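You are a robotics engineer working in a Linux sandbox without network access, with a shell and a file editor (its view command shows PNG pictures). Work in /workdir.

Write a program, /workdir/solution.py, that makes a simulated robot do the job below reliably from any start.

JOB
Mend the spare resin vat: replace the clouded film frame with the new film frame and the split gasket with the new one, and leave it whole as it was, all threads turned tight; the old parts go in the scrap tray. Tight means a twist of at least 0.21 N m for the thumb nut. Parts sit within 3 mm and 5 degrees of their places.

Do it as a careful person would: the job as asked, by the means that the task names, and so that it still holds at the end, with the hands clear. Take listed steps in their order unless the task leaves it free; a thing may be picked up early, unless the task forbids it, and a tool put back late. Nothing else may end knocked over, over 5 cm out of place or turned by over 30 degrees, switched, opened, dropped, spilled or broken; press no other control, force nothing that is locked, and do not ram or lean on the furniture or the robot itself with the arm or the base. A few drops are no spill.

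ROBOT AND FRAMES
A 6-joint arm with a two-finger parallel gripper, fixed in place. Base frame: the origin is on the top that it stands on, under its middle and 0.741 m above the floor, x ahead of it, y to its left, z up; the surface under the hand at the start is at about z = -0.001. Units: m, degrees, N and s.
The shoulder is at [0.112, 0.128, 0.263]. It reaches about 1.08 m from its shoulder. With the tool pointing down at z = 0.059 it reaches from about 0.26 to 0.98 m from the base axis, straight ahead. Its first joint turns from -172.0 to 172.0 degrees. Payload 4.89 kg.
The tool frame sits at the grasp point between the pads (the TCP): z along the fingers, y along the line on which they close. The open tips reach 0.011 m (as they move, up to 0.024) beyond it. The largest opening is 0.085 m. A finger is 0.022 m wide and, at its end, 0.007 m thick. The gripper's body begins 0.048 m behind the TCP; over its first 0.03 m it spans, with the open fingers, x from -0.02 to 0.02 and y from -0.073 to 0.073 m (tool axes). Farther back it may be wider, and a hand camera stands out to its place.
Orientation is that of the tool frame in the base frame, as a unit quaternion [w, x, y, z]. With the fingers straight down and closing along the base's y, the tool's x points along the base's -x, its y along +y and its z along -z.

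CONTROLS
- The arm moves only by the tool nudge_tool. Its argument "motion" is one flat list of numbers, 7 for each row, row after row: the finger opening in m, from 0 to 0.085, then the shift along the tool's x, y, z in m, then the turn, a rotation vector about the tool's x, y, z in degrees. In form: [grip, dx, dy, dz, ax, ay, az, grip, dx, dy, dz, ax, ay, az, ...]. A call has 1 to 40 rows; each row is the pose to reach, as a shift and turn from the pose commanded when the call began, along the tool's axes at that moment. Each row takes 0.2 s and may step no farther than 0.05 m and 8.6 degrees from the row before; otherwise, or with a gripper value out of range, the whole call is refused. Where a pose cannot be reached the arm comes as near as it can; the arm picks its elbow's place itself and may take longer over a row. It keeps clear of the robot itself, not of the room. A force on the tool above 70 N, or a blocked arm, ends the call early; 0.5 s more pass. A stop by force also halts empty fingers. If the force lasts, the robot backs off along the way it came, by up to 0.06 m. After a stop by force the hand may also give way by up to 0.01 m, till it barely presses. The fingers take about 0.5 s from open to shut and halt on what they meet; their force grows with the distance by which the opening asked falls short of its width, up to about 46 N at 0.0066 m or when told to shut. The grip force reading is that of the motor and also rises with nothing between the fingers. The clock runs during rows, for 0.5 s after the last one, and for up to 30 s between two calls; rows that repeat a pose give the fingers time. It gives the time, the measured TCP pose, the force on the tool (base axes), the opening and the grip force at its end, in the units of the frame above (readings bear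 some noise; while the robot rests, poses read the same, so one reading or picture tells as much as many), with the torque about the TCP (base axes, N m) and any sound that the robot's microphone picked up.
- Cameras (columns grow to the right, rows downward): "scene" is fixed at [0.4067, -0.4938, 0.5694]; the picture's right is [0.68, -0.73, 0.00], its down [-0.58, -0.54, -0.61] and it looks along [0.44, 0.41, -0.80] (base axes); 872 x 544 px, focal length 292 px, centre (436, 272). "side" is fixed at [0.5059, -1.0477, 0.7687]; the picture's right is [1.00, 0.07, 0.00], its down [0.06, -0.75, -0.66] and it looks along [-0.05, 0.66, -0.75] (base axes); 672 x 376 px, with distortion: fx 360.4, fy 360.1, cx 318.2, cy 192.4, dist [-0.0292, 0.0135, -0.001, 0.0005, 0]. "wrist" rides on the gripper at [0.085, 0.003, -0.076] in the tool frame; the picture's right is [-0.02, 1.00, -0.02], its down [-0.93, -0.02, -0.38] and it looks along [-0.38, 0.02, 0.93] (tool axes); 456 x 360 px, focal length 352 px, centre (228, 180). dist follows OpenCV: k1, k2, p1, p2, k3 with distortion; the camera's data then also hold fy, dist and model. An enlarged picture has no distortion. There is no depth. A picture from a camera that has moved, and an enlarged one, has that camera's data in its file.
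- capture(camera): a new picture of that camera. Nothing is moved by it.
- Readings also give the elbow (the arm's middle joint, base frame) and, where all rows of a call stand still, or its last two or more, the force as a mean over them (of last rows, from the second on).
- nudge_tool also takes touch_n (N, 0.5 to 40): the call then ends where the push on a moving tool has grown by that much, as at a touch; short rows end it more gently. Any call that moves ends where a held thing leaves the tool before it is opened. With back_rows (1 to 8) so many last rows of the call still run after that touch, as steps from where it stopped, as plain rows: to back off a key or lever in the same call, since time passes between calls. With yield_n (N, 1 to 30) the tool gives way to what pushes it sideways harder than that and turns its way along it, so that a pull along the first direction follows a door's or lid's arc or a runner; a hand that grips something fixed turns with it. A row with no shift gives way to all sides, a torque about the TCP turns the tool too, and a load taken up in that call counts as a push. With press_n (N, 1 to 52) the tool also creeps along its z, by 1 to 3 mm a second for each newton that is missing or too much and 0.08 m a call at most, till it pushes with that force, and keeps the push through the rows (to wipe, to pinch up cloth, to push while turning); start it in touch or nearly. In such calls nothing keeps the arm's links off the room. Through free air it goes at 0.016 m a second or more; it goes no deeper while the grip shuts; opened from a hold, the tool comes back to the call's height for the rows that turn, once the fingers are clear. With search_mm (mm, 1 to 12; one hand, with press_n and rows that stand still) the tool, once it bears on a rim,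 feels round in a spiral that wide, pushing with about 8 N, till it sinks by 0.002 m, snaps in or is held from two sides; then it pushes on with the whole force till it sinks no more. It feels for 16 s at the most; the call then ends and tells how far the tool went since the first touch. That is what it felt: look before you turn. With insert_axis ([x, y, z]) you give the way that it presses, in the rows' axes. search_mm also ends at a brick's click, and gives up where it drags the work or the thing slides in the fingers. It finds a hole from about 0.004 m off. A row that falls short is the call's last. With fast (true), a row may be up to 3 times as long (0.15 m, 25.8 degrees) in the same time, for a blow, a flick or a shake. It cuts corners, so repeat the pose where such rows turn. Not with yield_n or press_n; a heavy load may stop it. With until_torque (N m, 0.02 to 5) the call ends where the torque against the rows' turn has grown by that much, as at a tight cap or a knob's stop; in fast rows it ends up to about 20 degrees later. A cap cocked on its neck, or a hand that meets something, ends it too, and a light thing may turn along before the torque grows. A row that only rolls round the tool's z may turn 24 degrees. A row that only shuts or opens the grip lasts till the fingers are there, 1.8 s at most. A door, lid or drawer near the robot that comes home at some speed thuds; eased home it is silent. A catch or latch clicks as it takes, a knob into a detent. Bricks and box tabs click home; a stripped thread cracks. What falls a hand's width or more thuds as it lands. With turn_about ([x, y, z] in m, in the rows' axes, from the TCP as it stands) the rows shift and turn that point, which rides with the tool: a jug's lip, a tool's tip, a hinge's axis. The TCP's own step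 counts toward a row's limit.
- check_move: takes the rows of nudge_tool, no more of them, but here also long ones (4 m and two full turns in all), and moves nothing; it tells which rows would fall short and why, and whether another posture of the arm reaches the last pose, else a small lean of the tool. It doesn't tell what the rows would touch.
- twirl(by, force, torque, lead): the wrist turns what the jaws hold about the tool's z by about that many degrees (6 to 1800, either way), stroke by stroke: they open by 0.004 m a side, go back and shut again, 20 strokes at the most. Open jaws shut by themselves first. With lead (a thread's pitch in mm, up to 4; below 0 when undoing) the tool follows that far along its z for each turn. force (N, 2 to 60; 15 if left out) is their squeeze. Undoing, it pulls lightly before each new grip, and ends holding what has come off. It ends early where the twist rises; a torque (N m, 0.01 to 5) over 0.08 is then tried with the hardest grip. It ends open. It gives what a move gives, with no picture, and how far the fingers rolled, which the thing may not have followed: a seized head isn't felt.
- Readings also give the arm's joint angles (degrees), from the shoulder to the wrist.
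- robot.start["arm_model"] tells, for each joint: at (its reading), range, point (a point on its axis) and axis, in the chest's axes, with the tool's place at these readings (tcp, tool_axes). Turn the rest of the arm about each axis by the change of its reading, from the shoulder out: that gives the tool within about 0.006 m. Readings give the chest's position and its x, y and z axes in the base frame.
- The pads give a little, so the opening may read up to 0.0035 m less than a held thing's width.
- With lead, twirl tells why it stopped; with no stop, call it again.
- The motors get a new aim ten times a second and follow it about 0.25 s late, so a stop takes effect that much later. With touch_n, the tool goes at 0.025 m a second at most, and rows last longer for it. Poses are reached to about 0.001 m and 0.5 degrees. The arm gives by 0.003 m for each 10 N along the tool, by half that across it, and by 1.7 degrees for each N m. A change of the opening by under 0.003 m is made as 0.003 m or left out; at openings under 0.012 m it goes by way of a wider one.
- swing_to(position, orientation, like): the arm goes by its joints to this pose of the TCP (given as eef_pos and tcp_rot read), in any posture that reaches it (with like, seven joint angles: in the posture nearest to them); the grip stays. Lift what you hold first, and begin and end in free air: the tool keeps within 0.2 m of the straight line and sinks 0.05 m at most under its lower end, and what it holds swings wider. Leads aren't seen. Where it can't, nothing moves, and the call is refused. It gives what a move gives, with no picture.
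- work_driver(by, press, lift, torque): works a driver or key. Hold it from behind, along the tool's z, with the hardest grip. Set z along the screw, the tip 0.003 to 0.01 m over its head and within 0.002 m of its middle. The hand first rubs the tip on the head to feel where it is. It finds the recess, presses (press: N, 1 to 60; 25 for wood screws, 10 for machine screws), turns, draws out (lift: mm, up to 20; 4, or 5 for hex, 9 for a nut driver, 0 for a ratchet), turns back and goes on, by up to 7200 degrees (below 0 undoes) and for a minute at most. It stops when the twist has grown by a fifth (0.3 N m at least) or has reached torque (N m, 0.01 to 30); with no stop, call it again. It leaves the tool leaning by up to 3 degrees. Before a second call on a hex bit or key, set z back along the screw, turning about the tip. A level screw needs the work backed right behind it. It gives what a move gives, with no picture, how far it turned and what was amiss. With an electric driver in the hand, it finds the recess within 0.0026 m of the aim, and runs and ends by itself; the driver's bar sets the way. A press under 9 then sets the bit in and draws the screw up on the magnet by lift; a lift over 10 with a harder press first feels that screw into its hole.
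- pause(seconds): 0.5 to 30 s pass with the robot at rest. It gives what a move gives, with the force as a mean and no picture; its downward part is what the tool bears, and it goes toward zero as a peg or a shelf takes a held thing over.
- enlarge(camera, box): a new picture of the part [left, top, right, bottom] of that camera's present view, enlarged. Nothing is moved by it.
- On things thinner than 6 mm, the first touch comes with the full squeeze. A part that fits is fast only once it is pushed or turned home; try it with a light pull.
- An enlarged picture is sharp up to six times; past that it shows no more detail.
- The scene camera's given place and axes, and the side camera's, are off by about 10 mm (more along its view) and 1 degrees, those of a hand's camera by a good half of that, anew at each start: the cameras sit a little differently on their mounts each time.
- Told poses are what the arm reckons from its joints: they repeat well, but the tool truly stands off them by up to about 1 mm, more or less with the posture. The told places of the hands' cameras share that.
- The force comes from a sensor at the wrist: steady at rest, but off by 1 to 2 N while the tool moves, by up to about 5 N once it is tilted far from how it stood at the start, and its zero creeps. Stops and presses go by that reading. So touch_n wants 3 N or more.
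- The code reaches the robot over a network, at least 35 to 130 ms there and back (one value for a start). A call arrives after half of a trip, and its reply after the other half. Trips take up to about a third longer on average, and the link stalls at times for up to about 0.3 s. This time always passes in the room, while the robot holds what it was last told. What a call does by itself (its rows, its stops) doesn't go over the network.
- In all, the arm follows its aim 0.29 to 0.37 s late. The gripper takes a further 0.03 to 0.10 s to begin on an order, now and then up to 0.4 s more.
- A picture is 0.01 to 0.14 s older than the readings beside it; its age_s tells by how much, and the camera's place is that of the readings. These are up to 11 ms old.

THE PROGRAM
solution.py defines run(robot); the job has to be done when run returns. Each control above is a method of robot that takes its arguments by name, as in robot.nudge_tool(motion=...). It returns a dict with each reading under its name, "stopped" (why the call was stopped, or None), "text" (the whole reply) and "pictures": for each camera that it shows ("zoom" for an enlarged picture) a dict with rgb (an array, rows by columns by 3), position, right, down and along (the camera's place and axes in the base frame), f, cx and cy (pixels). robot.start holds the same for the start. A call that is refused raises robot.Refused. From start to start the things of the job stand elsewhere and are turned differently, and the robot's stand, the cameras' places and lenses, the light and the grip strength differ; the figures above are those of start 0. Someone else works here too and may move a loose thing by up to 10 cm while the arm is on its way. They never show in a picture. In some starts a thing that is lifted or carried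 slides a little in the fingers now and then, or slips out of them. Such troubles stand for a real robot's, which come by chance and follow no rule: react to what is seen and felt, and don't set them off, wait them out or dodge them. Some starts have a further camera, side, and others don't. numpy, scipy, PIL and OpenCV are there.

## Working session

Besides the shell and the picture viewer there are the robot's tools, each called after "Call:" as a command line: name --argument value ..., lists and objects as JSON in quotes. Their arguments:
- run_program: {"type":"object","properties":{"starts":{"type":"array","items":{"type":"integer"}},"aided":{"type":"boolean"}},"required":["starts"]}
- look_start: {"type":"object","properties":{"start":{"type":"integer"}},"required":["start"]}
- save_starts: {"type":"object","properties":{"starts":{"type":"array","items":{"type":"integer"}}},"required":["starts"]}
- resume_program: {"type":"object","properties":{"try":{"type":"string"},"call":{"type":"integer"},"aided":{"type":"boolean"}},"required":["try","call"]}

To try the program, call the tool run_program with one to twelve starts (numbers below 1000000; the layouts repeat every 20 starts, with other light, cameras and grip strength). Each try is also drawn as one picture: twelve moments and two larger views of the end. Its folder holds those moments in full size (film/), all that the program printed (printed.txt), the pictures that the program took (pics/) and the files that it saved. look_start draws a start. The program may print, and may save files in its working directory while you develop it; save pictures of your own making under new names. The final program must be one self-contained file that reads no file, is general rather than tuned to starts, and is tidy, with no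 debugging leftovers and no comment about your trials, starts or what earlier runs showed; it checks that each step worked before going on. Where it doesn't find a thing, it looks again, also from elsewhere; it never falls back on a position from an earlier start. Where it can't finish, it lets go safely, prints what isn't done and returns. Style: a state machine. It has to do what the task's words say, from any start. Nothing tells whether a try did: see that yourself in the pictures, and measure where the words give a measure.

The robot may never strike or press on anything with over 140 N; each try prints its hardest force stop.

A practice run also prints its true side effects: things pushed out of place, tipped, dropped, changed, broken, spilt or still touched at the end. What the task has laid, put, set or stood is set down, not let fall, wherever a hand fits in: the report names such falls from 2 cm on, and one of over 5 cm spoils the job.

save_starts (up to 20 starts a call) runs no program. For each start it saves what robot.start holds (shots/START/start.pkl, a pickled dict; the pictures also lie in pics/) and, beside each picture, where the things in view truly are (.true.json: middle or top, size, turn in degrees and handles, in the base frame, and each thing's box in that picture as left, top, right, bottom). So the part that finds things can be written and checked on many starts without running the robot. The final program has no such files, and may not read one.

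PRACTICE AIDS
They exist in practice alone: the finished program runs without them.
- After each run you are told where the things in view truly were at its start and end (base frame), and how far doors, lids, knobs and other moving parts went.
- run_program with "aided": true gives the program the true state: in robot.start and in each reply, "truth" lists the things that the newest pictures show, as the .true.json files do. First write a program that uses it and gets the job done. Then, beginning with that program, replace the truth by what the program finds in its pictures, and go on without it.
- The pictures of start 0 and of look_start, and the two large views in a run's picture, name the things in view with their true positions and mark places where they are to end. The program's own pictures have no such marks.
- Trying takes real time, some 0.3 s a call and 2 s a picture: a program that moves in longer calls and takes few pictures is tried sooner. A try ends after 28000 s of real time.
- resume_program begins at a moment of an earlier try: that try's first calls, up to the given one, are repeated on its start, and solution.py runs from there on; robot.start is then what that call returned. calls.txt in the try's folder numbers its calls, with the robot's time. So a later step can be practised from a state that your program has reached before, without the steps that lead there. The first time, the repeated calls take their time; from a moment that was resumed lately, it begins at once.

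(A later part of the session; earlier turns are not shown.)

View /workdir/tmp/m1.png

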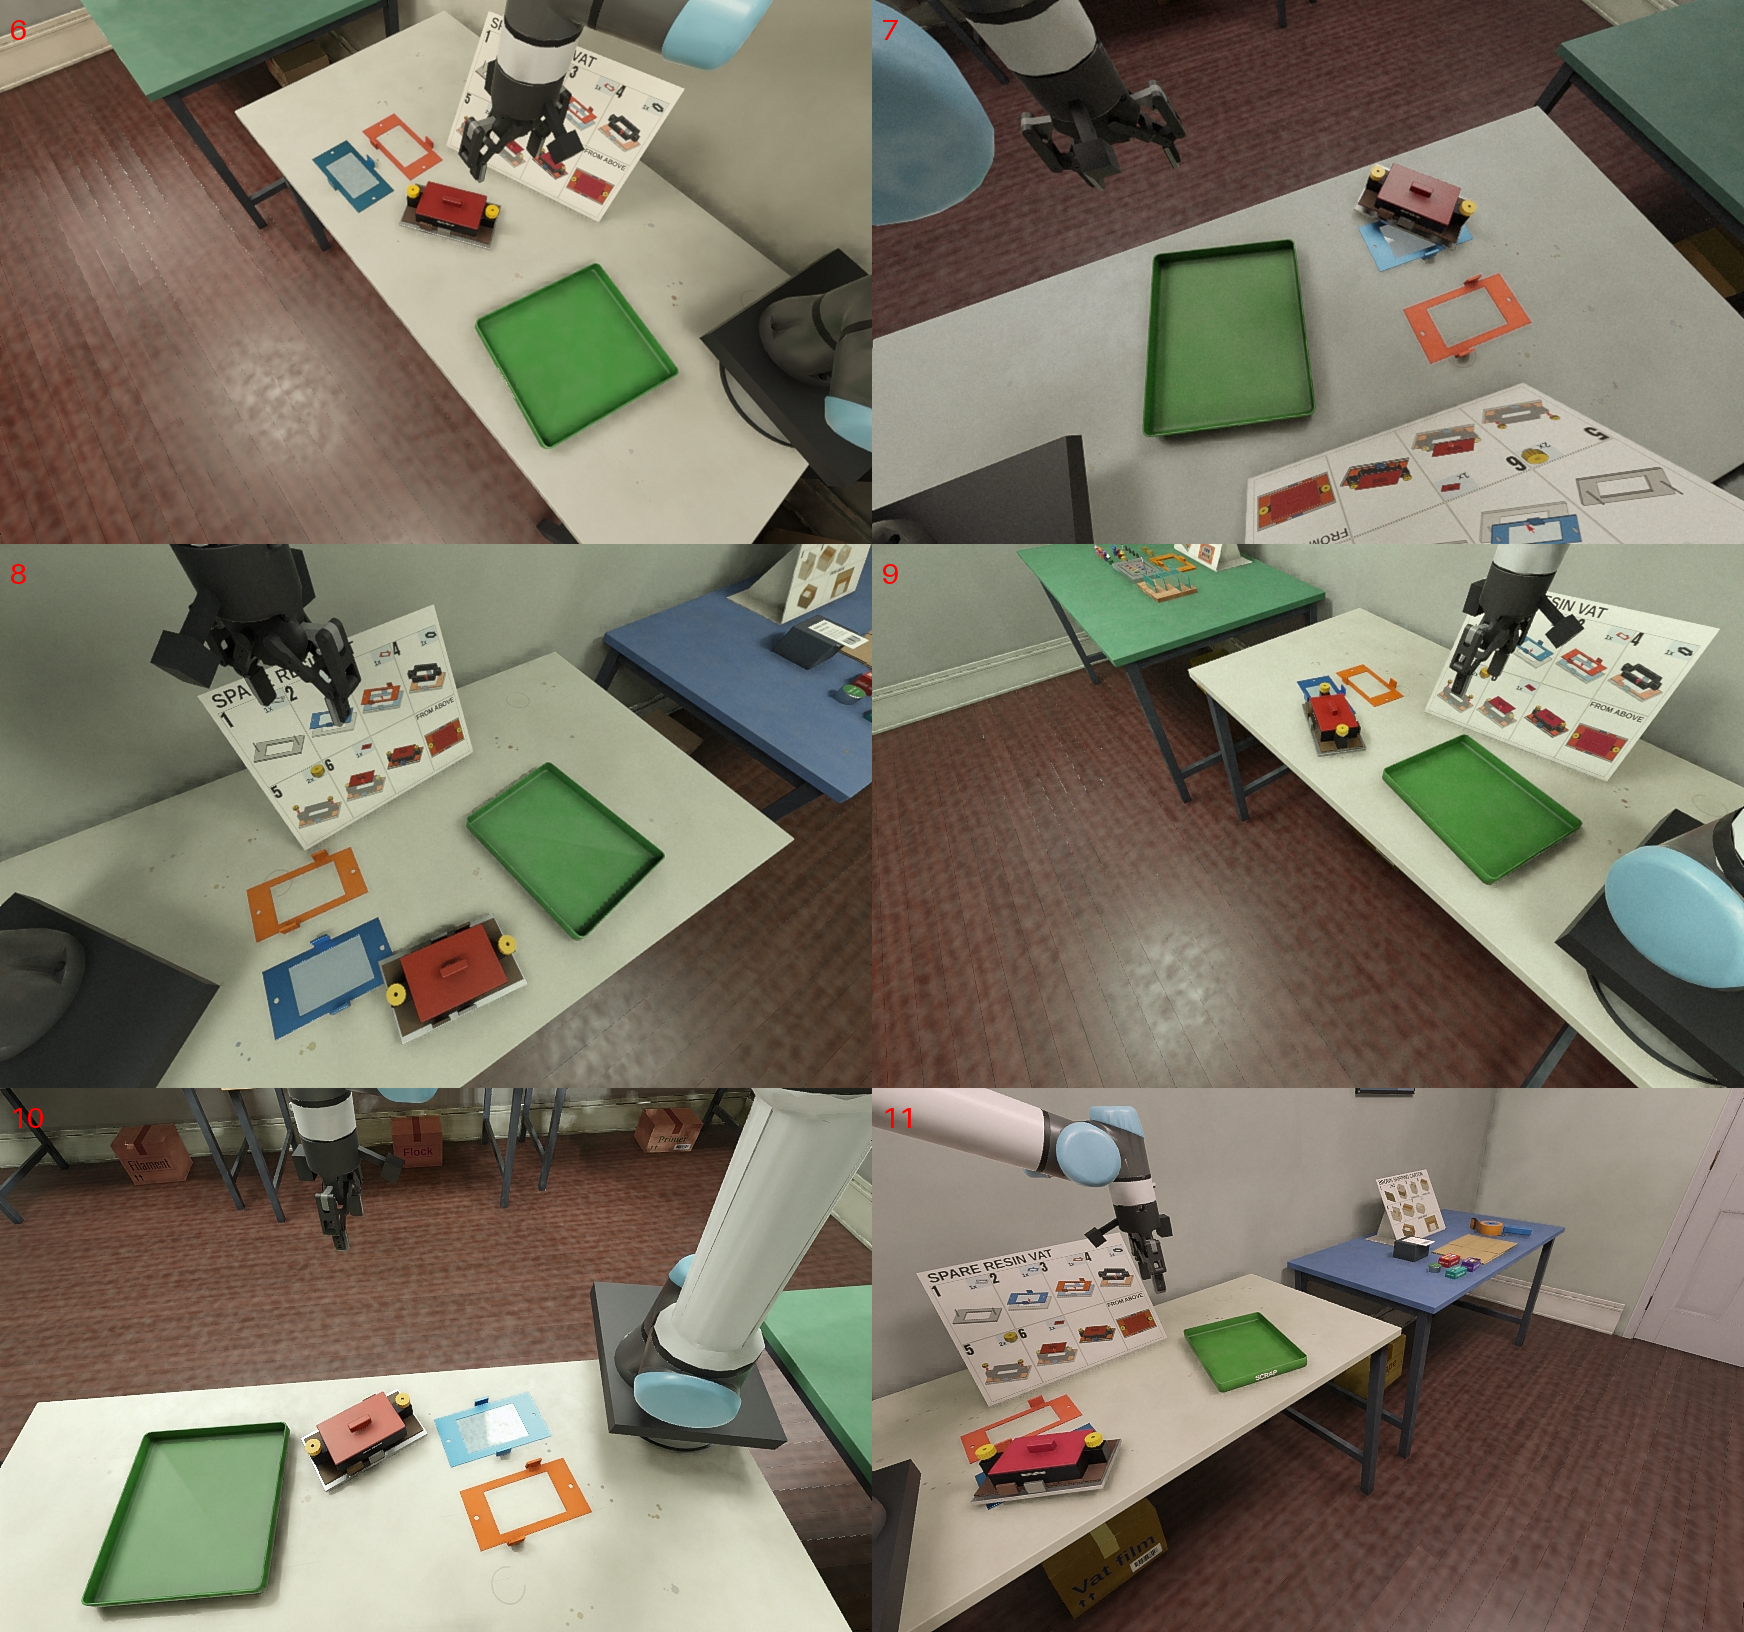

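View /workdir/tmp/m2.png

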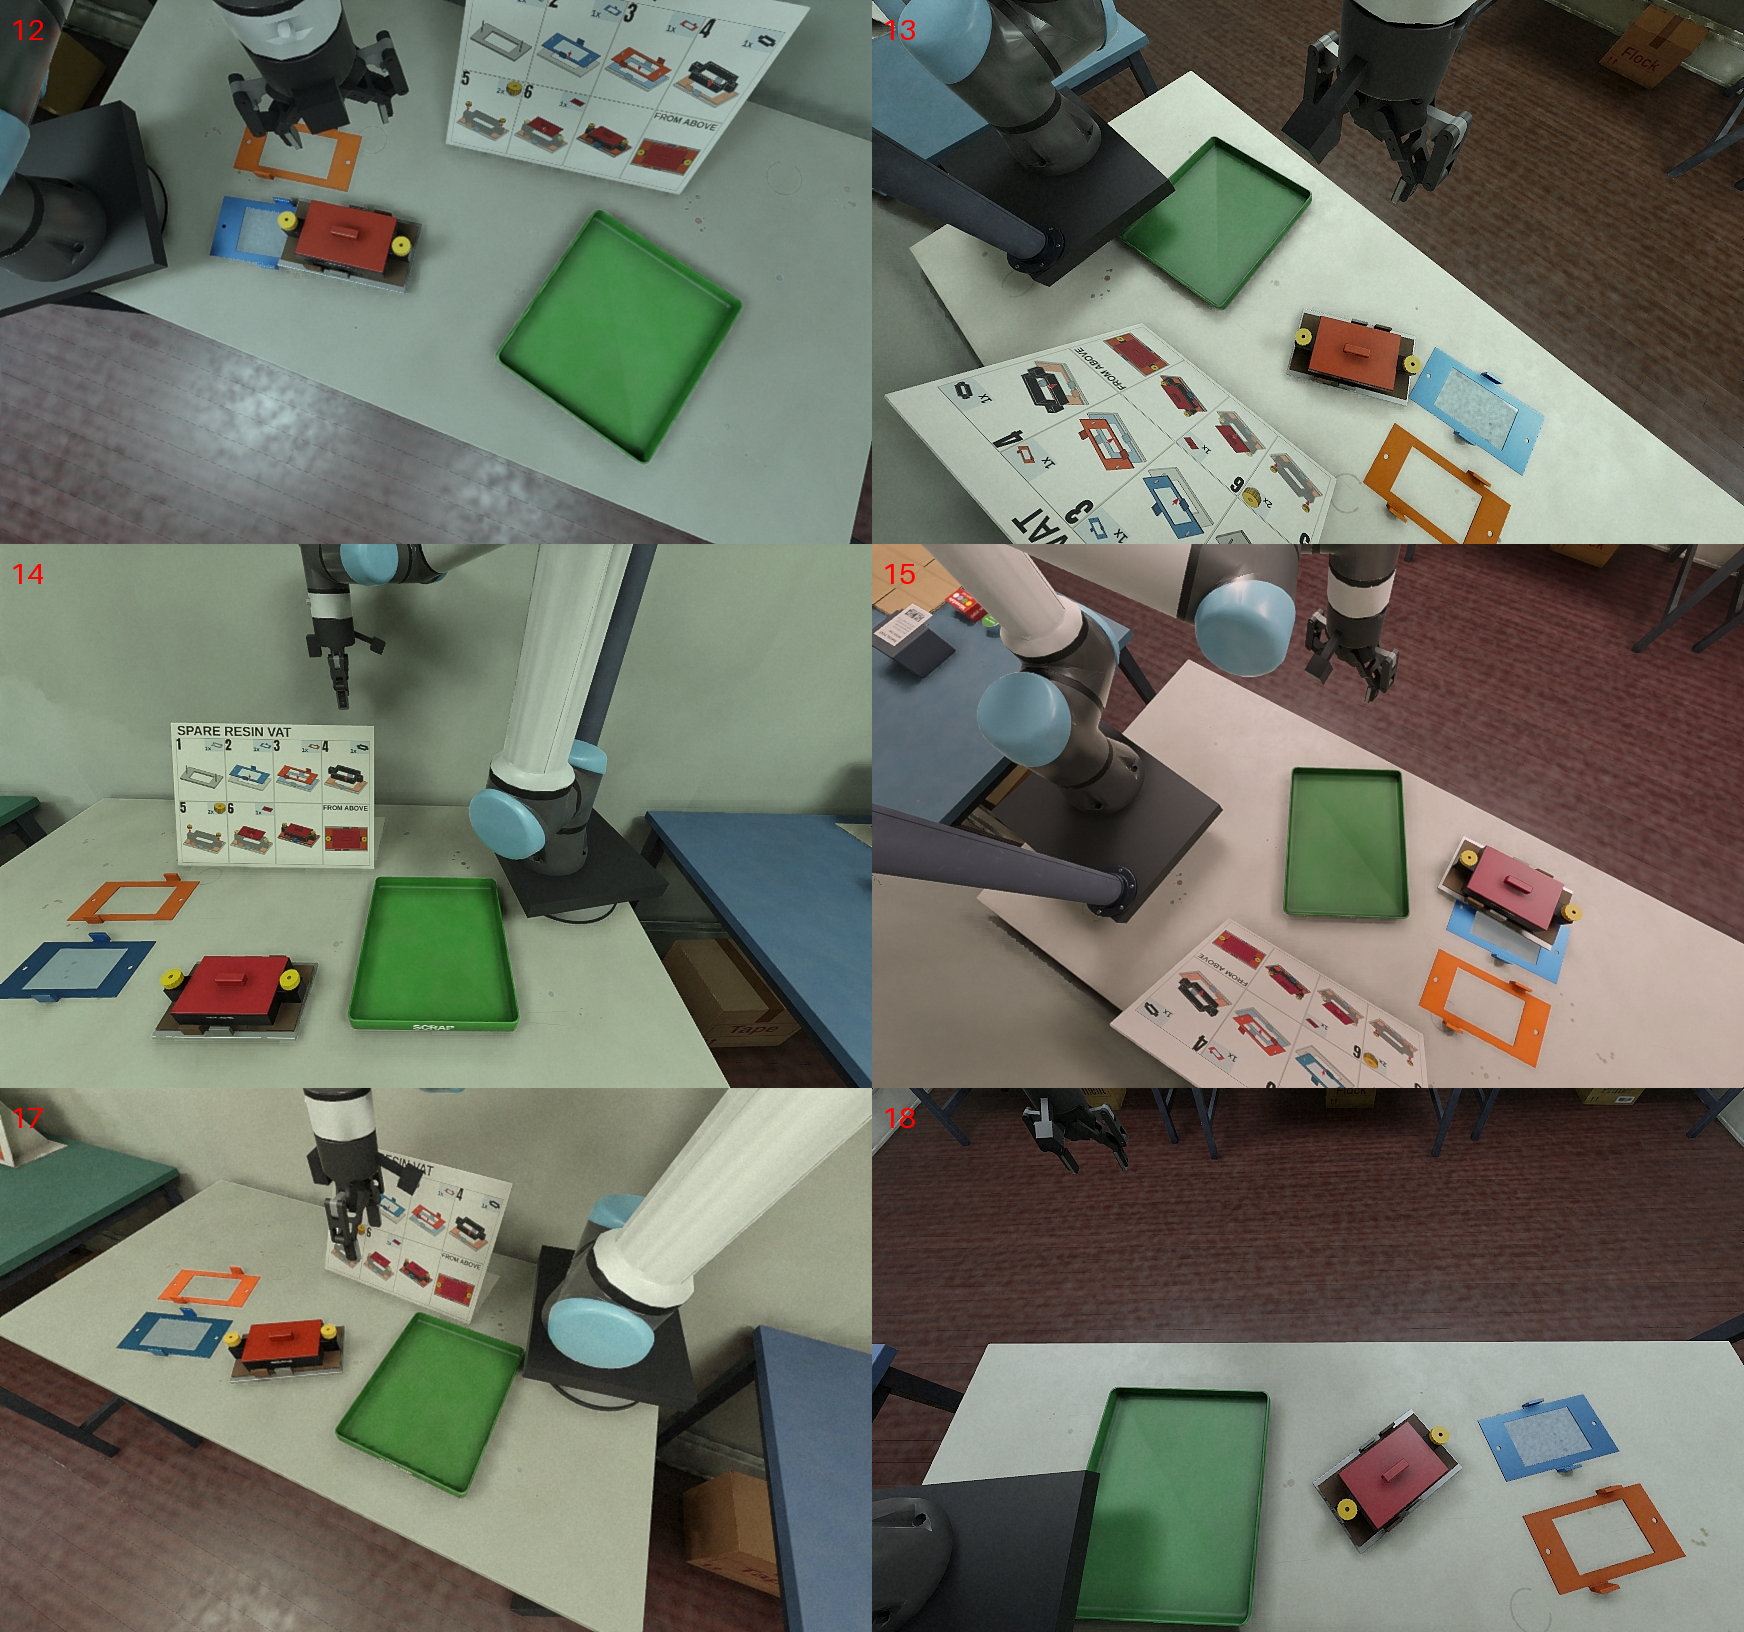

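```bash
cd /workdir; python3 -c "
import json,os,pickle
for s in range(20):
    if not os.path.exists(f'shots/{s}'): continue
    d=pickle.load(open(f'shots/{s}/start.pkl','rb'))
    print('==',s,d['eef_pos'],d['tcp_rot'],d['joint angles'],d['pictures']['scene']['position'],d['pictures']['scene']['along'],d['pictures']['scene']['f'],d['pictures']['wrist']['f'])
    for t in json.load(open(f'shots/{s}/pics/000_scene.true.json'))['things']:
        print('  ',t['name'].ljust(20),t.get('centre',t.get('top')),t['size'],t['yaw'],t.get('tilt'),t.get('foot_top_z'))
"
```

```text
== 0 [0.5565, -0.0571, 0.3427] [0.0, 0.0, 1.0, 0.0] [-22.1, 0.4, 0.0, 104.9, 105.3, 90.0, -22.1] [ 0.4067 -0.4938  0.5694] [ 0.4436  0.4136 -0.7951] 291.7 352.2
   vat carrier          [0.406, -0.241, 0.029] [0.203, 0.116, 0.058] 2.0 1 [-0.001, 0.06]
   new film frame       [0.244, -0.274, 0.011] [0.196, 0.113, 0.02] -25.0 1 [-0.001, 0.023]
   new gasket           [0.307, -0.137, 0.016] [0.196, 0.113, 0.02] -25.0 4 [-0.002, 0.034]
   vat body             [0.406, -0.241, 0.031] [0.196, 0.089, 0.031] 2.0 1 [0.015, 0.048]
   dust cover           [0.406, -0.242, 0.054] [0.133, 0.087, 0.025] 2.0 1 [0.04, 0.068]
   thumb nut            [0.32, -0.244, 0.056] [0.025, 0.025, 0.018] 2.0 1 [0.047, 0.065]
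   thumb nut            [0.492, -0.238, 0.056] [0.025, 0.025, 0.018] -170.0 1 [0.047, 0.065]
   clouded film frame   [0.406, -0.24, 0.02] [0.196, 0.113, 0.02] 2.0 1 [0.009, 0.032]
   split gasket         [0.406, -0.24, 0.023] [0.196, 0.113, 0.02] 2.0 1 [0.011, 0.035]
   scrap tray           [0.705, -0.563, 0.002] [0.248, 0.324] -48.0 None None
   leaflet              [0.589, -0.1, 0.123] [0.395, 0.181, 0.249] -43.0 0 [-0.001, 0.248]
== 1 [0.4909, -0.1258, 0.2874] [0.0, 0.0, 1.0, 0.0] [-33.7, -4.1, 0.0, 117.8, 113.7, 90.0, -33.7] [ 0.2249 -0.4918  0.5698] [ 0.3187  0.5445 -0.7758] 362.2 304.0
   vat carrier          [0.358, -0.32, 0.028] [0.208, 0.119, 0.06] -46.0 0 [-0.002, 0.059]
   new film frame       [0.225, -0.281, 0.008] [0.2, 0.115, 0.021] -34.0 0 [-0.002, 0.018]
   new gasket           [0.309, -0.157, 0.01] [0.2, 0.115, 0.021] -34.0 1 [-0.002, 0.023]
   vat body             [0.358, -0.32, 0.031] [0.2, 0.091, 0.032] -46.0 0 [0.014, 0.047]
   dust cover           [0.358, -0.32, 0.054] [0.136, 0.089, 0.025] -46.0 0 [0.04, 0.067]
   thumb nut            [0.297, -0.258, 0.056] [0.026, 0.026, 0.018] -46.0 0 [0.047, 0.065]
   thumb nut            [0.42, -0.383, 0.056] [0.026, 0.026, 0.018] -30.0 0 [0.047, 0.065]
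   clouded film frame   [0.358, -0.32, 0.019] [0.2, 0.115, 0.021] -46.0 0 [0.008, 0.03]
   split gasket         [0.358, -0.32, 0.022] [0.2, 0.115, 0.021] -46.0 0 [0.011, 0.033]
   scrap tray           [0.697, -0.574, 0.002] [0.255, 0.323] -38.0 None None
   leaflet              [0.66, -0.119, 0.136] [0.438, 0.201, 0.276] -41.0 0 [-0.002, 0.274]
== 2 [0.2927, 0.3808, 0.2504] [-0.001, 0.0, 1.0, 0.0] [41.1, -1.9, 0.0, 121.8, 119.8, 89.9, 41.0] [0.2219 0.6441 0.5642] [ 0.1253 -0.3945 -0.9103] 378.1 369.7
   vat carrier          [0.287, 0.6, 0.025] [0.209, 0.12, 0.06] -99.0 1 [-0.006, 0.057]
   new film frame       [0.339, 0.765, 0.004] [0.201, 0.116, 0.021] -111.0 0 [-0.006, 0.015]
   new gasket           [0.479, 0.71, 0.004] [0.201, 0.116, 0.021] -111.0 0 [-0.006, 0.015]
   vat body             [0.287, 0.6, 0.027] [0.201, 0.091, 0.032] -99.0 1 [0.01, 0.045]
   dust cover           [0.287, 0.599, 0.051] [0.137, 0.089, 0.026] -99.0 1 [0.037, 0.065]
   thumb nut            [0.301, 0.686, 0.054] [0.026, 0.026, 0.018] -99.0 1 [0.045, 0.063]
   thumb nut            [0.273, 0.512, 0.052] [0.026, 0.026, 0.018] 57.0 1 [0.042, 0.061]
   clouded film frame   [0.287, 0.6, 0.016] [0.201, 0.116, 0.021] -99.0 1 [0.004, 0.028]
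   split gasket         [0.287, 0.6, 0.019] [0.201, 0.116, 0.021] -99.0 1 [0.007, 0.031]
   scrap tray           [0.051, 0.353, -0.002] [0.266, 0.294] -139.0 None None
   leaflet              [0.44, 0.318, 0.118] [0.394, 0.181, 0.249] -123.0 0 [-0.006, 0.242]
   scrap tray           [0.051, 0.353, 0.01] [0.277, 0.304, 0.032] -139.0 0 [-0.006, 0.026]
== 3 [0.3064, 0.3463, 0.2981] [0.0, -0.001, 1.0, 0.0] [36.2, -8.3, 0.0, 119.8, 111.5, 90.0, 36.1] [ 0.2192 -0.4876  0.57  ] [-0.0497  0.8256 -0.5621] 441.7 346.5
   vat carrier          [0.518, 0.028, 0.03] [0.216, 0.123, 0.062] 10.0 0 [-0.002, 0.062]
   new film frame       [0.372, 0.051, 0.009] [0.208, 0.12, 0.022] 3.0 0 [-0.002, 0.019]
   new gasket           [0.363, 0.201, 0.009] [0.208, 0.12, 0.022] 3.0 0 [-0.002, 0.019]
   vat body             [0.518, 0.028, 0.032] [0.208, 0.094, 0.033] 10.0 0 [0.014, 0.049]
   dust cover           [0.518, 0.028, 0.056] [0.141, 0.092, 0.026] 10.0 0 [0.042, 0.07]
   thumb nut            [0.428, 0.013, 0.06] [0.027, 0.027, 0.019] 167.0 0 [0.05, 0.069]
   thumb nut            [0.608, 0.044, 0.059] [0.027, 0.027, 0.019] -29.0 0 [0.05, 0.069]
   clouded film frame   [0.518, 0.028, 0.02] [0.208, 0.12, 0.022] 10.0 0 [0.009, 0.032]
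   split gasket         [0.518, 0.028, 0.023] [0.208, 0.12, 0.022] 10.0 0 [0.012, 0.035]
   scrap tray           [0.879, 0.179, 0.002] [0.235, 0.317] 4.0 None None
   leaflet              [0.431, 0.396, 0.138] [0.443, 0.203, 0.28] -2.0 0 [-0.002, 0.278]
== 4 [0.2653, -0.482, 0.2521] [0.0, 0.0, 1.0, 0.0] [-81.7, 8.6, 0.0, 110.3, 118.9, 90.0, -81.7] [ 0.0551 -0.644   0.7216] [ 0.3353  0.3943 -0.8556] 332.1 316.3
   vat carrier          [0.189, -0.613, 0.02] [0.21, 0.12, 0.06] -34.0 0 [-0.01, 0.05]
   new film frame       [0.065, -0.463, 0.002] [0.202, 0.116, 0.021] -66.0 1 [-0.01, 0.014]
   new gasket           [0.202, -0.402, 0.001] [0.202, 0.116, 0.021] -66.0 0 [-0.01, 0.011]
   vat body             [0.189, -0.613, 0.023] [0.202, 0.091, 0.032] -34.0 0 [0.006, 0.039]
   dust cover           [0.19, -0.613, 0.046] [0.137, 0.09, 0.026] -34.0 0 [0.033, 0.059]
   thumb nut            [0.116, -0.564, 0.048] [0.026, 0.026, 0.018] -132.0 0 [0.039, 0.057]
   thumb nut            [0.263, -0.663, 0.049] [0.026, 0.026, 0.018] 47.0 0 [0.04, 0.058]
   clouded film frame   [0.189, -0.613, 0.011] [0.202, 0.116, 0.021] -34.0 0 [0.001, 0.022]
   split gasket         [0.189, -0.613, 0.014] [0.202, 0.116, 0.021] -34.0 0 [0.003, 0.024]
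   scrap tray           [0.2, -0.878, -0.006] [0.266, 0.284] -92.0 None None
   leaflet              [0.543, -0.676, 0.122] [0.419, 0.192, 0.265] -92.0 0 [-0.01, 0.255]
== 5 [0.4075, -0.234, 0.2604] [0.0, 0.0, 1.0, 0.0] [-52.6, -6.8, 0.0, 124.6, 117.9, 90.0, -52.7] [ 0.2289 -0.6405  0.5689] [ 0.5867  0.6324 -0.5059] 446.6 318.0
   vat carrier          [0.501, -0.125, 0.024] [0.206, 0.118, 0.059] -9.0 1 [-0.007, 0.055]
   new film frame       [0.344, -0.032, 0.004] [0.198, 0.114, 0.021] -7.0 0 [-0.007, 0.014]
   new gasket           [0.363, 0.117, 0.004] [0.198, 0.114, 0.021] -7.0 0 [-0.007, 0.014]
   vat body             [0.501, -0.125, 0.026] [0.198, 0.09, 0.032] -9.0 1 [0.009, 0.044]
   dust cover           [0.502, -0.125, 0.049] [0.135, 0.088, 0.025] -9.0 1 [0.036, 0.063]
   thumb nut            [0.416, -0.111, 0.053] [0.025, 0.025, 0.018] -43.0 1 [0.044, 0.062]
   thumb nut            [0.587, -0.138, 0.05] [0.025, 0.025, 0.018] -9.0 1 [0.041, 0.059]
   clouded film frame   [0.501, -0.125, 0.015] [0.198, 0.114, 0.021] -9.0 1 [0.003, 0.027]
   split gasket         [0.501, -0.125, 0.018] [0.198, 0.114, 0.021] -9.0 1 [0.006, 0.03]
   scrap tray           [0.863, -0.032, -0.003] [0.238, 0.31] 4.0 None None
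== 6 [0.4929, 0.3758, 0.3285] [-0.001, 0.0, 1.0, 0.0] [27.4, 11.0, 0.0, 95.2, 106.2, 90.0, 27.4] [0.2278 0.6455 0.7178] [ 0.3688 -0.2051 -0.9066] 389.3 328.0
   vat carrier          [0.633, 0.363, 0.023] [0.21, 0.12, 0.061] -137.0 0 [-0.008, 0.053]
   new film frame       [0.853, 0.51, 0.003] [0.203, 0.117, 0.021] -170.0 0 [-0.008, 0.013]
   new gasket           [0.878, 0.362, 0.003] [0.203, 0.117, 0.021] -170.0 0 [-0.008, 0.013]
   vat body             [0.633, 0.363, 0.025] [0.203, 0.092, 0.033] -137.0 0 [0.009, 0.041]
   dust cover           [0.633, 0.363, 0.048] [0.138, 0.09, 0.026] -137.0 0 [0.035, 0.061]
   thumb nut            [0.698, 0.424, 0.05] [0.026, 0.026, 0.018] -137.0 0 [0.041, 0.059]
   thumb nut            [0.569, 0.301, 0.05] [0.026, 0.026, 0.018] -5.0 0 [0.041, 0.06]
   clouded film frame   [0.633, 0.363, 0.013] [0.203, 0.117, 0.021] -137.0 0 [0.003, 0.024]
   split gasket         [0.633, 0.363, 0.016] [0.203, 0.117, 0.021] -137.0 0 [0.006, 0.027]
   scrap tray           [0.252, 0.314, -0.004] [0.249, 0.29] 177.0 None None
   scrap tray           [0.252, 0.314, 0.007] [0.259, 0.299, 0.029] 177.0 0 [-0.008, 0.021]
   leaflet              [0.682, 0.086, 0.123] [0.413, 0.19, 0.261] -152.0 0 [-0.008, 0.254]
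== 7 [0.4006, -0.4115, 0.2425] [-0.001, -0.001, 1.0, 0.001] [-64.9, 10.6, 0.0, 109.4, 119.9, 90.0, -65.0] [ 0.0555 -0.5022  0.5674] [ 0.3651 -0.1457 -0.9195] 341.5 324.7
   vat carrier          [0.344, -0.841, 0.034] [0.205, 0.118, 0.059] 43.0 4 [-0.003, 0.07]
   new film frame       [0.293, -0.821, 0.009] [0.198, 0.114, 0.021] 89.0 1 [-0.002, 0.02]
   new gasket           [0.113, -0.826, 0.008] [0.198, 0.114, 0.021] 90.0 0 [-0.002, 0.018]
   vat body             [0.344, -0.84, 0.038] [0.198, 0.09, 0.032] 43.0 2 [0.019, 0.058]
   dust cover           [0.343, -0.84, 0.061] [0.134, 0.088, 0.025] 43.0 2 [0.046, 0.076]
   thumb nut            [0.279, -0.9, 0.061] [0.025, 0.025, 0.018] -114.0 4 [0.051, 0.071]
   thumb nut            [0.405, -0.781, 0.065] [0.025, 0.025, 0.018] 47.0 4 [0.055, 0.075]
   clouded film frame   [0.346, -0.841, 0.028] [0.198, 0.114, 0.021] 43.0 2 [0.014, 0.041]
   split gasket         [0.345, -0.841, 0.03] [0.198, 0.114, 0.021] 43.0 2 [0.017, 0.044]
   scrap tray           [0.237, -0.434, 0.002] [0.246, 0.291] -104.0 None None
   scrap tray           [0.237, -0.434, 0.014] [0.256, 0.301, 0.032] -104.0 0 [-0.002, 0.03]
== 8 [0.4384, -0.2697, 0.3324] [0.0, 0.0, 1.0, 0.0] [-52.2, -4.1, 0.0, 110.8, 106.7, 90.0, -52.2] [ 0.2274 -0.4974  0.5613] [ 0.4928  0.1721 -0.8529] 327.6 310.8
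   vat carrier          [0.283, -0.506, 0.022] [0.205, 0.118, 0.059] -48.0 1 [-0.009, 0.053]
   new film frame       [0.216, -0.326, 0.001] [0.198, 0.114, 0.021] -44.0 0 [-0.009, 0.011]
   new gasket           [0.32, -0.218, 0.001] [0.198, 0.114, 0.021] -44.0 0 [-0.009, 0.011]
   vat body             [0.283, -0.506, 0.024] [0.198, 0.09, 0.032] -48.0 1 [0.007, 0.041]
   dust cover           [0.283, -0.507, 0.047] [0.134, 0.088, 0.025] -48.0 1 [0.033, 0.061]
   thumb nut            [0.224, -0.443, 0.05] [0.025, 0.025, 0.018] 112.0 1 [0.041, 0.059]
   thumb nut            [0.342, -0.571, 0.048] [0.025, 0.025, 0.018] -48.0 1 [0.039, 0.057]
   clouded film frame   [0.283, -0.506, 0.013] [0.198, 0.114, 0.021] -48.0 1 [0.001, 0.025]
   split gasket         [0.283, -0.506, 0.016] [0.198, 0.114, 0.021] -48.0 1 [0.004, 0.027]
   scrap tray           [0.574, -0.627, -0.005] [0.233, 0.278] -32.0 None None
   leaflet              [0.616, -0.206, 0.124] [0.422, 0.193, 0.266] -33.0 0 [-0.009, 0.257]
== 9 [0.4685, -0.0241, 0.2558] [-0.001, -0.001, 1.0, 0.0] [-22.5, -7.8, 0.0, 126.2, 118.3, 90.0, -22.6] [0.2273 0.4942 0.5638] [ 0.487  -0.3863 -0.7833] 350.9 334.3
   vat carrier          [0.768, 0.007, 0.023] [0.205, 0.118, 0.059] 154.0 0 [-0.008, 0.053]
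   new film frame       [0.884, -0.065, 0.003] [0.198, 0.114, 0.021] 162.0 0 [-0.008, 0.013]
   new gasket           [0.856, -0.204, 0.003] [0.198, 0.114, 0.021] 172.0 0 [-0.008, 0.013]
   vat body             [0.768, 0.007, 0.025] [0.198, 0.09, 0.032] 154.0 0 [0.008, 0.042]
   dust cover           [0.767, 0.007, 0.048] [0.134, 0.088, 0.025] 154.0 0 [0.035, 0.061]
   thumb nut            [0.845, -0.031, 0.05] [0.025, 0.025, 0.018] -60.0 0 [0.042, 0.059]
   thumb nut            [0.689, 0.045, 0.05] [0.025, 0.025, 0.018] 75.0 0 [0.041, 0.059]
   clouded film frame   [0.768, 0.007, 0.014] [0.198, 0.114, 0.021] 154.0 0 [0.003, 0.025]
   split gasket         [0.768, 0.007, 0.017] [0.198, 0.114, 0.021] 154.0 0 [0.005, 0.028]
   scrap tray           [0.397, -0.065, -0.004] [0.238, 0.3] -98.0 None None
   scrap tray           [0.397, -0.065, 0.007] [0.247, 0.31, 0.028] -98.0 0 [-0.008, 0.021]
   leaflet              [0.489, -0.38, 0.128] [0.43, 0.197, 0.272] -164.0 0 [-0.008, 0.264]
== 10 [0.6111, -0.0568, 0.3241] [0.0, 0.0, 1.0, 0.0] [-19.9, 8.6, 0.0, 98.8, 107.4, 90.0, -19.9] [0.4011 0.4913 0.7301] [ 0.0726 -0.5736 -0.8159] 413.5 345.6
   vat carrier          [0.589, 0.155, 0.028] [0.211, 0.121, 0.061] 39.0 0 [-0.002, 0.058]
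   new film frame       [0.348, 0.106, 0.008] [0.203, 0.117, 0.021] 25.0 0 [-0.002, 0.019]
   new gasket           [0.285, 0.242, 0.008] [0.203, 0.117, 0.021] 25.0 0 [-0.002, 0.019]
   vat body             [0.589, 0.155, 0.03] [0.203, 0.092, 0.033] 39.0 0 [0.014, 0.047]
   dust cover           [0.589, 0.155, 0.054] [0.138, 0.09, 0.026] 39.0 0 [0.041, 0.067]
   thumb nut            [0.52, 0.099, 0.056] [0.026, 0.026, 0.018] 39.0 0 [0.047, 0.065]
   thumb nut            [0.659, 0.211, 0.056] [0.026, 0.026, 0.018] -10.0 0 [0.047, 0.066]
   clouded film frame   [0.589, 0.155, 0.019] [0.203, 0.117, 0.021] 39.0 0 [0.008, 0.029]
   split gasket         [0.589, 0.155, 0.022] [0.203, 0.117, 0.021] 39.0 0 [0.011, 0.032]
   scrap tray           [0.841, 0.317, 0.002] [0.258, 0.277] 11.0 None None
== 11 [0.6003, 0.1913, 0.2848] [0.0, 0.0, 1.0, 0.0] [6.0, 12.9, 0.0, 99.6, 112.6, 90.0, 6.0] [ 0.4073 -0.6396  0.5773] [ 0.4866  0.6885 -0.5378] 410.2 361.4
   vat carrier          [0.324, 0.08, 0.039] [0.218, 0.125, 0.063] -28.0 3 [0.001, 0.078]
   new film frame       [0.312, 0.129, 0.01] [0.21, 0.121, 0.022] 10.0 0 [-0.001, 0.021]
   new gasket           [0.287, 0.276, 0.01] [0.21, 0.121, 0.022] 9.0 0 [-0.001, 0.021]
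   vat body             [0.324, 0.08, 0.043] [0.21, 0.095, 0.034] -27.0 3 [0.02, 0.065]
   dust cover           [0.325, 0.081, 0.067] [0.142, 0.093, 0.027] -28.0 3 [0.049, 0.084]
   thumb nut            [0.242, 0.125, 0.066] [0.027, 0.027, 0.019] 35.0 3 [0.056, 0.077]
   thumb nut            [0.404, 0.039, 0.072] [0.027, 0.027, 0.019] -28.0 3 [0.061, 0.082]
   clouded film frame   [0.324, 0.079, 0.031] [0.21, 0.121, 0.022] -27.0 3 [0.014, 0.047]
   split gasket         [0.324, 0.079, 0.034] [0.21, 0.121, 0.022] -27.0 3 [0.017, 0.05]
   scrap tray           [0.817, 0.278, 0.003] [0.234, 0.31] -5.0 None None
   scrap tray           [0.817, 0.278, 0.014] [0.243, 0.32, 0.031] -5.0 0 [-0.001, 0.03]
   leaflet              [0.43, 0.535, 0.141] [0.45, 0.206, 0.284] 10.0 0 [-0.001, 0.283]
== 12 [0.1462, 0.4593, 0.3103] [-0.001, -0.001, 1.0, 0.001] [62.7, -2.8, 0.0, 113.0, 110.2, 89.9, 62.6] [0.3972 0.5008 0.7306] [-0.186   0.0565 -0.9809] 438.9 310.8
   vat carrier          [0.183, 0.399, 0.035] [0.214, 0.122, 0.061] 60.0 5 [0.0, 0.071]
   new film frame       [0.129, 0.284, 0.015] [0.206, 0.118, 0.021] 64.0 2 [0.0, 0.03]
   new gasket           [-0.006, 0.352, 0.011] [0.206, 0.118, 0.021] 60.0 0 [0.0, 0.021]
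   vat body             [0.182, 0.4, 0.038] [0.206, 0.093, 0.033] 60.0 5 [0.017, 0.058]
   dust cover           [0.18, 0.402, 0.061] [0.14, 0.091, 0.026] 60.0 5 [0.044, 0.078]
   thumb nut            [0.136, 0.322, 0.065] [0.026, 0.026, 0.018] 24.0 5 [0.055, 0.076]
   thumb nut            [0.226, 0.478, 0.064] [0.026, 0.026, 0.018] -63.0 5 [0.053, 0.074]
   clouded film frame   [0.183, 0.399, 0.026] [0.206, 0.118, 0.021] 60.0 5 [0.01, 0.042]
   split gasket         [0.183, 0.399, 0.029] [0.206, 0.118, 0.021] 60.0 5 [0.013, 0.045]
   scrap tray           [0.449, 0.762, 0.004] [0.26, 0.288] 37.0 None None
   leaflet              [0.083, 0.824, 0.128] [0.406, 0.186, 0.256] 59.0 0 [0.0, 0.256]
== 13 [0.253, -0.5476, 0.3277] [0.0, -0.001, 1.0, -0.001] [-83.9, 12.0, 0.0, 94.2, 106.2, 90.0, -84.0] [ 0.054  -0.6463  0.569 ] [ 0.2665  0.2446 -0.9323] 320.5 338.4
   vat carrier          [0.16, -0.665, 0.029] [0.21, 0.12, 0.06] 119.0 0 [-0.001, 0.059]
   new film frame       [0.239, -0.873, 0.009] [0.202, 0.116, 0.021] 99.0 0 [-0.001, 0.02]
   new gasket           [0.091, -0.895, 0.009] [0.202, 0.116, 0.021] 99.0 0 [-0.001, 0.02]
   vat body             [0.16, -0.665, 0.031] [0.202, 0.092, 0.032] 119.0 0 [0.015, 0.047]
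   dust cover           [0.16, -0.665, 0.054] [0.137, 0.09, 0.026] 119.0 0 [0.042, 0.067]
   thumb nut            [0.204, -0.742, 0.057] [0.026, 0.026, 0.018] 108.0 0 [0.048, 0.066]
   thumb nut            [0.117, -0.587, 0.057] [0.026, 0.026, 0.018] 155.0 0 [0.048, 0.066]
   clouded film frame   [0.16, -0.665, 0.02] [0.202, 0.116, 0.021] 119.0 0 [0.009, 0.03]
   split gasket         [0.16, -0.665, 0.022] [0.202, 0.116, 0.021] 119.0 0 [0.012, 0.033]
   scrap tray           [0.182, -0.282, 0.003] [0.264, 0.293] 99.0 None None
   scrap tray           [0.182, -0.282, 0.014] [0.274, 0.302, 0.03] 99.0 0 [-0.001, 0.028]
   leaflet              [-0.127, -0.573, 0.133] [0.427, 0.196, 0.269] 98.0 0 [-0.001, 0.268]
== 14 [0.432, -0.2984, 0.3359] [-0.003, -0.002, 1.0, 0.0] [-54.9, -2.4, 0.0, 108.6, 106.0, 90.2, -55.1] [0.3975 0.4879 0.5726] [-0.1635 -0.8008 -0.5763] 348.6 327.9
   vat carrier          [0.63, 0.144, 0.027] [0.208, 0.119, 0.06] 168.0 0 [-0.003, 0.057]
   new film frame       [0.918, 0.033, 0.008] [0.201, 0.115, 0.021] 170.0 0 [-0.003, 0.018]
   new gasket           [0.891, -0.115, 0.008] [0.201, 0.115, 0.021] 170.0 0 [-0.003, 0.018]
   vat body             [0.63, 0.144, 0.029] [0.201, 0.091, 0.032] 168.0 0 [0.013, 0.046]
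   dust cover           [0.63, 0.144, 0.053] [0.136, 0.089, 0.026] 168.0 0 [0.04, 0.065]
   thumb nut            [0.716, 0.126, 0.054] [0.026, 0.026, 0.018] 168.0 0 [0.045, 0.063]
   thumb nut            [0.544, 0.161, 0.055] [0.026, 0.026, 0.018] 3.0 0 [0.046, 0.064]
   clouded film frame   [0.63, 0.144, 0.018] [0.201, 0.115, 0.021] 168.0 0 [0.008, 0.029]
   split gasket         [0.63, 0.144, 0.021] [0.201, 0.115, 0.021] 168.0 0 [0.011, 0.031]
   scrap tray           [0.311, 0.107, 0.002] [0.243, 0.281] 168.0 None None
   leaflet              [0.606, -0.259, 0.139] [0.447, 0.205, 0.282] 168.0 0 [-0.003, 0.28]
== 15 [0.4127, -0.3162, 0.2601] [0.001, 0.0, 1.0, -0.001] [-58.3, 1.2, 0.0, 117.2, 118.5, 90.0, -58.3] [ 0.0542 -0.4972  0.7311] [ 0.2742  0.1902 -0.9427] 346.6 323.9
   vat carrier          [0.359, -0.758, 0.037] [0.226, 0.129, 0.065] 94.0 4 [-0.004, 0.078]
   new film frame       [0.3, -0.806, 0.008] [0.218, 0.125, 0.023] 99.0 0 [-0.003, 0.019]
   new gasket           [0.152, -0.83, 0.008] [0.218, 0.125, 0.023] 99.0 0 [-0.003, 0.019]
   vat body             [0.359, -0.759, 0.041] [0.218, 0.099, 0.035] 94.0 5 [0.014, 0.067]
   dust cover           [0.359, -0.757, 0.066] [0.148, 0.097, 0.028] 94.0 5 [0.046, 0.086]
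   thumb nut            [0.366, -0.851, 0.076] [0.028, 0.028, 0.02] 24.0 4 [0.065, 0.087]
   thumb nut            [0.353, -0.661, 0.06] [0.028, 0.028, 0.02] -178.0 4 [0.049, 0.071]
   clouded film frame   [0.359, -0.76, 0.028] [0.218, 0.125, 0.023] 94.0 5 [0.008, 0.049]
   split gasket         [0.359, -0.759, 0.031] [0.218, 0.125, 0.023] 94.0 5 [0.011, 0.052]
   scrap tray           [0.262, -0.444, 0.001] [0.236, 0.308] -56.0 None None
   scrap tray           [0.262, -0.444, 0.012] [0.246, 0.318, 0.03] -56.0 0 [-0.003, 0.027]
== 17 [0.4433, 0.061, 0.2563] [0.0, 0.0, 1.0, 0.0] [-11.2, -11.3, 0.0, 128.9, 117.5, 90.0, -11.1] [0.2223 0.4913 0.5655] [ 0.1585 -0.5744 -0.8031] 348.4 300.6
   vat carrier          [0.621, 0.143, 0.022] [0.22, 0.126, 0.063] -159.0 0 [-0.009, 0.054]
   new film frame       [0.894, 0.155, 0.002] [0.212, 0.122, 0.022] -173.0 0 [-0.009, 0.013]
   new gasket           [0.914, 0.007, 0.002] [0.212, 0.122, 0.022] -173.0 0 [-0.009, 0.013]
   vat body             [0.621, 0.143, 0.025] [0.212, 0.096, 0.034] -159.0 0 [0.008, 0.042]
   dust cover           [0.621, 0.143, 0.049] [0.144, 0.094, 0.027] -159.0 0 [0.036, 0.063]
   thumb nut            [0.707, 0.176, 0.053] [0.027, 0.027, 0.019] 116.0 0 [0.043, 0.062]
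   thumb nut            [0.534, 0.11, 0.053] [0.027, 0.027, 0.019] 126.0 0 [0.043, 0.062]
   clouded film frame   [0.621, 0.143, 0.013] [0.212, 0.122, 0.022] -159.0 0 [0.002, 0.024]
   split gasket         [0.621, 0.143, 0.016] [0.212, 0.122, 0.022] -159.0 0 [0.005, 0.027]
   scrap tray           [0.299, 0.159, -0.005] [0.241, 0.315] 169.0 None None
   leaflet              [0.45, -0.172, 0.12] [0.409, 0.188, 0.258] 167.0 0 [-0.009, 0.249]
   scrap tray           [0.299, 0.159, 0.006] [0.251, 0.325, 0.03] 169.0 0 [-0.009, 0.021]
== 18 [0.6986, -0.1628, 0.1554] [0.001, 0.001, 1.0, 0.0] [-26.0, 32.0, 0.0, 93.3, 125.3, 90.0, -26.0] [ 0.0568 -0.5006  0.5677] [ 0.4532 -0.0388 -0.8906] 336.0 344.0
   vat carrier          [0.119, -0.628, 0.027] [0.205, 0.117, 0.059] 120.0 0 [-0.002, 0.057]
   new film frame       [0.158, -0.901, 0.008] [0.197, 0.114, 0.02] 98.0 0 [-0.002, 0.018]
   new gasket           [0.009, -0.924, 0.008] [0.197, 0.114, 0.02] 98.0 0 [-0.002, 0.018]
   vat body             [0.119, -0.628, 0.03] [0.197, 0.089, 0.032] 120.0 0 [0.014, 0.045]
   dust cover           [0.119, -0.628, 0.052] [0.134, 0.088, 0.025] 120.0 0 [0.04, 0.065]
   thumb nut            [0.162, -0.703, 0.054] [0.025, 0.025, 0.018] 120.0 0 [0.045, 0.063]
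   thumb nut            [0.075, -0.553, 0.054] [0.025, 0.025, 0.018] 120.0 0 [0.045, 0.063]
   clouded film frame   [0.119, -0.628, 0.018] [0.197, 0.114, 0.02] 120.0 0 [0.008, 0.029]
   split gasket         [0.119, -0.628, 0.021] [0.197, 0.114, 0.02] 120.0 0 [0.011, 0.031]
   scrap tray           [0.126, -0.298, 0.002] [0.261, 0.309] 83.0 None None
== 19 [0.0638, -0.4608, 0.2727] [0.0, 0.0, 1.0, -0.001] [-106.4, -1.5, 0.0, 117.8, 116.4, 90.0, -106.5] [ 0.3958 -0.6461  0.5631] [-0.2789  0.2557 -0.9257] 291.7 359.2
   vat carrier          [0.395, -0.533, 0.028] [0.215, 0.123, 0.062] 103.0 0 [-0.003, 0.059]
   new film frame       [0.443, -0.802, 0.008] [0.207, 0.119, 0.021] 91.0 0 [-0.003, 0.018]
   new gasket           [0.293, -0.805, 0.008] [0.207, 0.119, 0.021] 91.0 0 [-0.003, 0.018]
   vat body             [0.395, -0.533, 0.03] [0.207, 0.094, 0.033] 103.0 0 [0.013, 0.047]
   dust cover           [0.395, -0.533, 0.054] [0.14, 0.092, 0.026] 103.0 0 [0.041, 0.067]
   thumb nut            [0.416, -0.621, 0.057] [0.027, 0.027, 0.019] 175.0 0 [0.048, 0.066]
   thumb nut            [0.373, -0.444, 0.057] [0.027, 0.027, 0.019] 30.0 0 [0.048, 0.067]
   clouded film frame   [0.395, -0.533, 0.018] [0.207, 0.119, 0.021] 103.0 0 [0.008, 0.029]
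   split gasket         [0.395, -0.533, 0.021] [0.207, 0.119, 0.021] 103.0 0 [0.01, 0.032]
   scrap tray           [0.244, -0.228, 0.001] [0.263, 0.278] 101.0 None None
   leaflet              [-0.044, -0.56, 0.13] [0.423, 0.194, 0.267] 96.0 0 [-0.003, 0.264]
   scrap tray           [0.244, -0.228, 0.011] [0.273, 0.287, 0.029] 101.0 0 [-0.003, 0.025]
```

Call:
save_starts --starts '[20,21,23,27,29,31,32,35,36,56,47,51,55]'

```text
shots/20: start.pkl, pics/000_scene.true.json, pics/000_wrist.true.json, pics/000_side.true.json
shots/21: start.pkl, pics/000_scene.true.json, pics/000_wrist.true.json, pics/000_side.true.json
shots/23: start.pkl, pics/000_scene.true.json, pics/000_wrist.true.json, pics/000_side.true.json
shots/27: start.pkl, pics/000_scene.true.json, pics/000_wrist.true.json, pics/000_side.true.json
shots/29: start.pkl, pics/000_scene.true.json, pics/000_wrist.true.json, pics/000_side.true.json
shots/31: start.pkl, pics/000_scene.true.json, pics/000_wrist.true.json, pics/000_side.true.json
shots/32: start.pkl, pics/000_scene.true.json, pics/000_wrist.true.json, pics/000_side.true.json
shots/35: start.pkl, pics/000_scene.true.json, pics/000_wrist.true.json, pics/000_side.true.json
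shots/36: start.pkl, pics/000_scene.true.json, pics/000_wrist.true.json, pics/000_side.true.json
shots/56: start.pkl, pics/000_scene.true.json, pics/000_wrist.true.json, pics/000_side.true.json
shots/47: start.pkl, pics/000_scene.true.json, pics/000_wrist.true.json, pics/000_side.true.json
shots/51: start.pkl, pics/000_scene.true.json, pics/000_wrist.true.json, pics/000_side.true.json
shots/55: start.pkl, pics/000_scene.true.json, pics/000_wrist.true.json, pics/000_side.true.json
```

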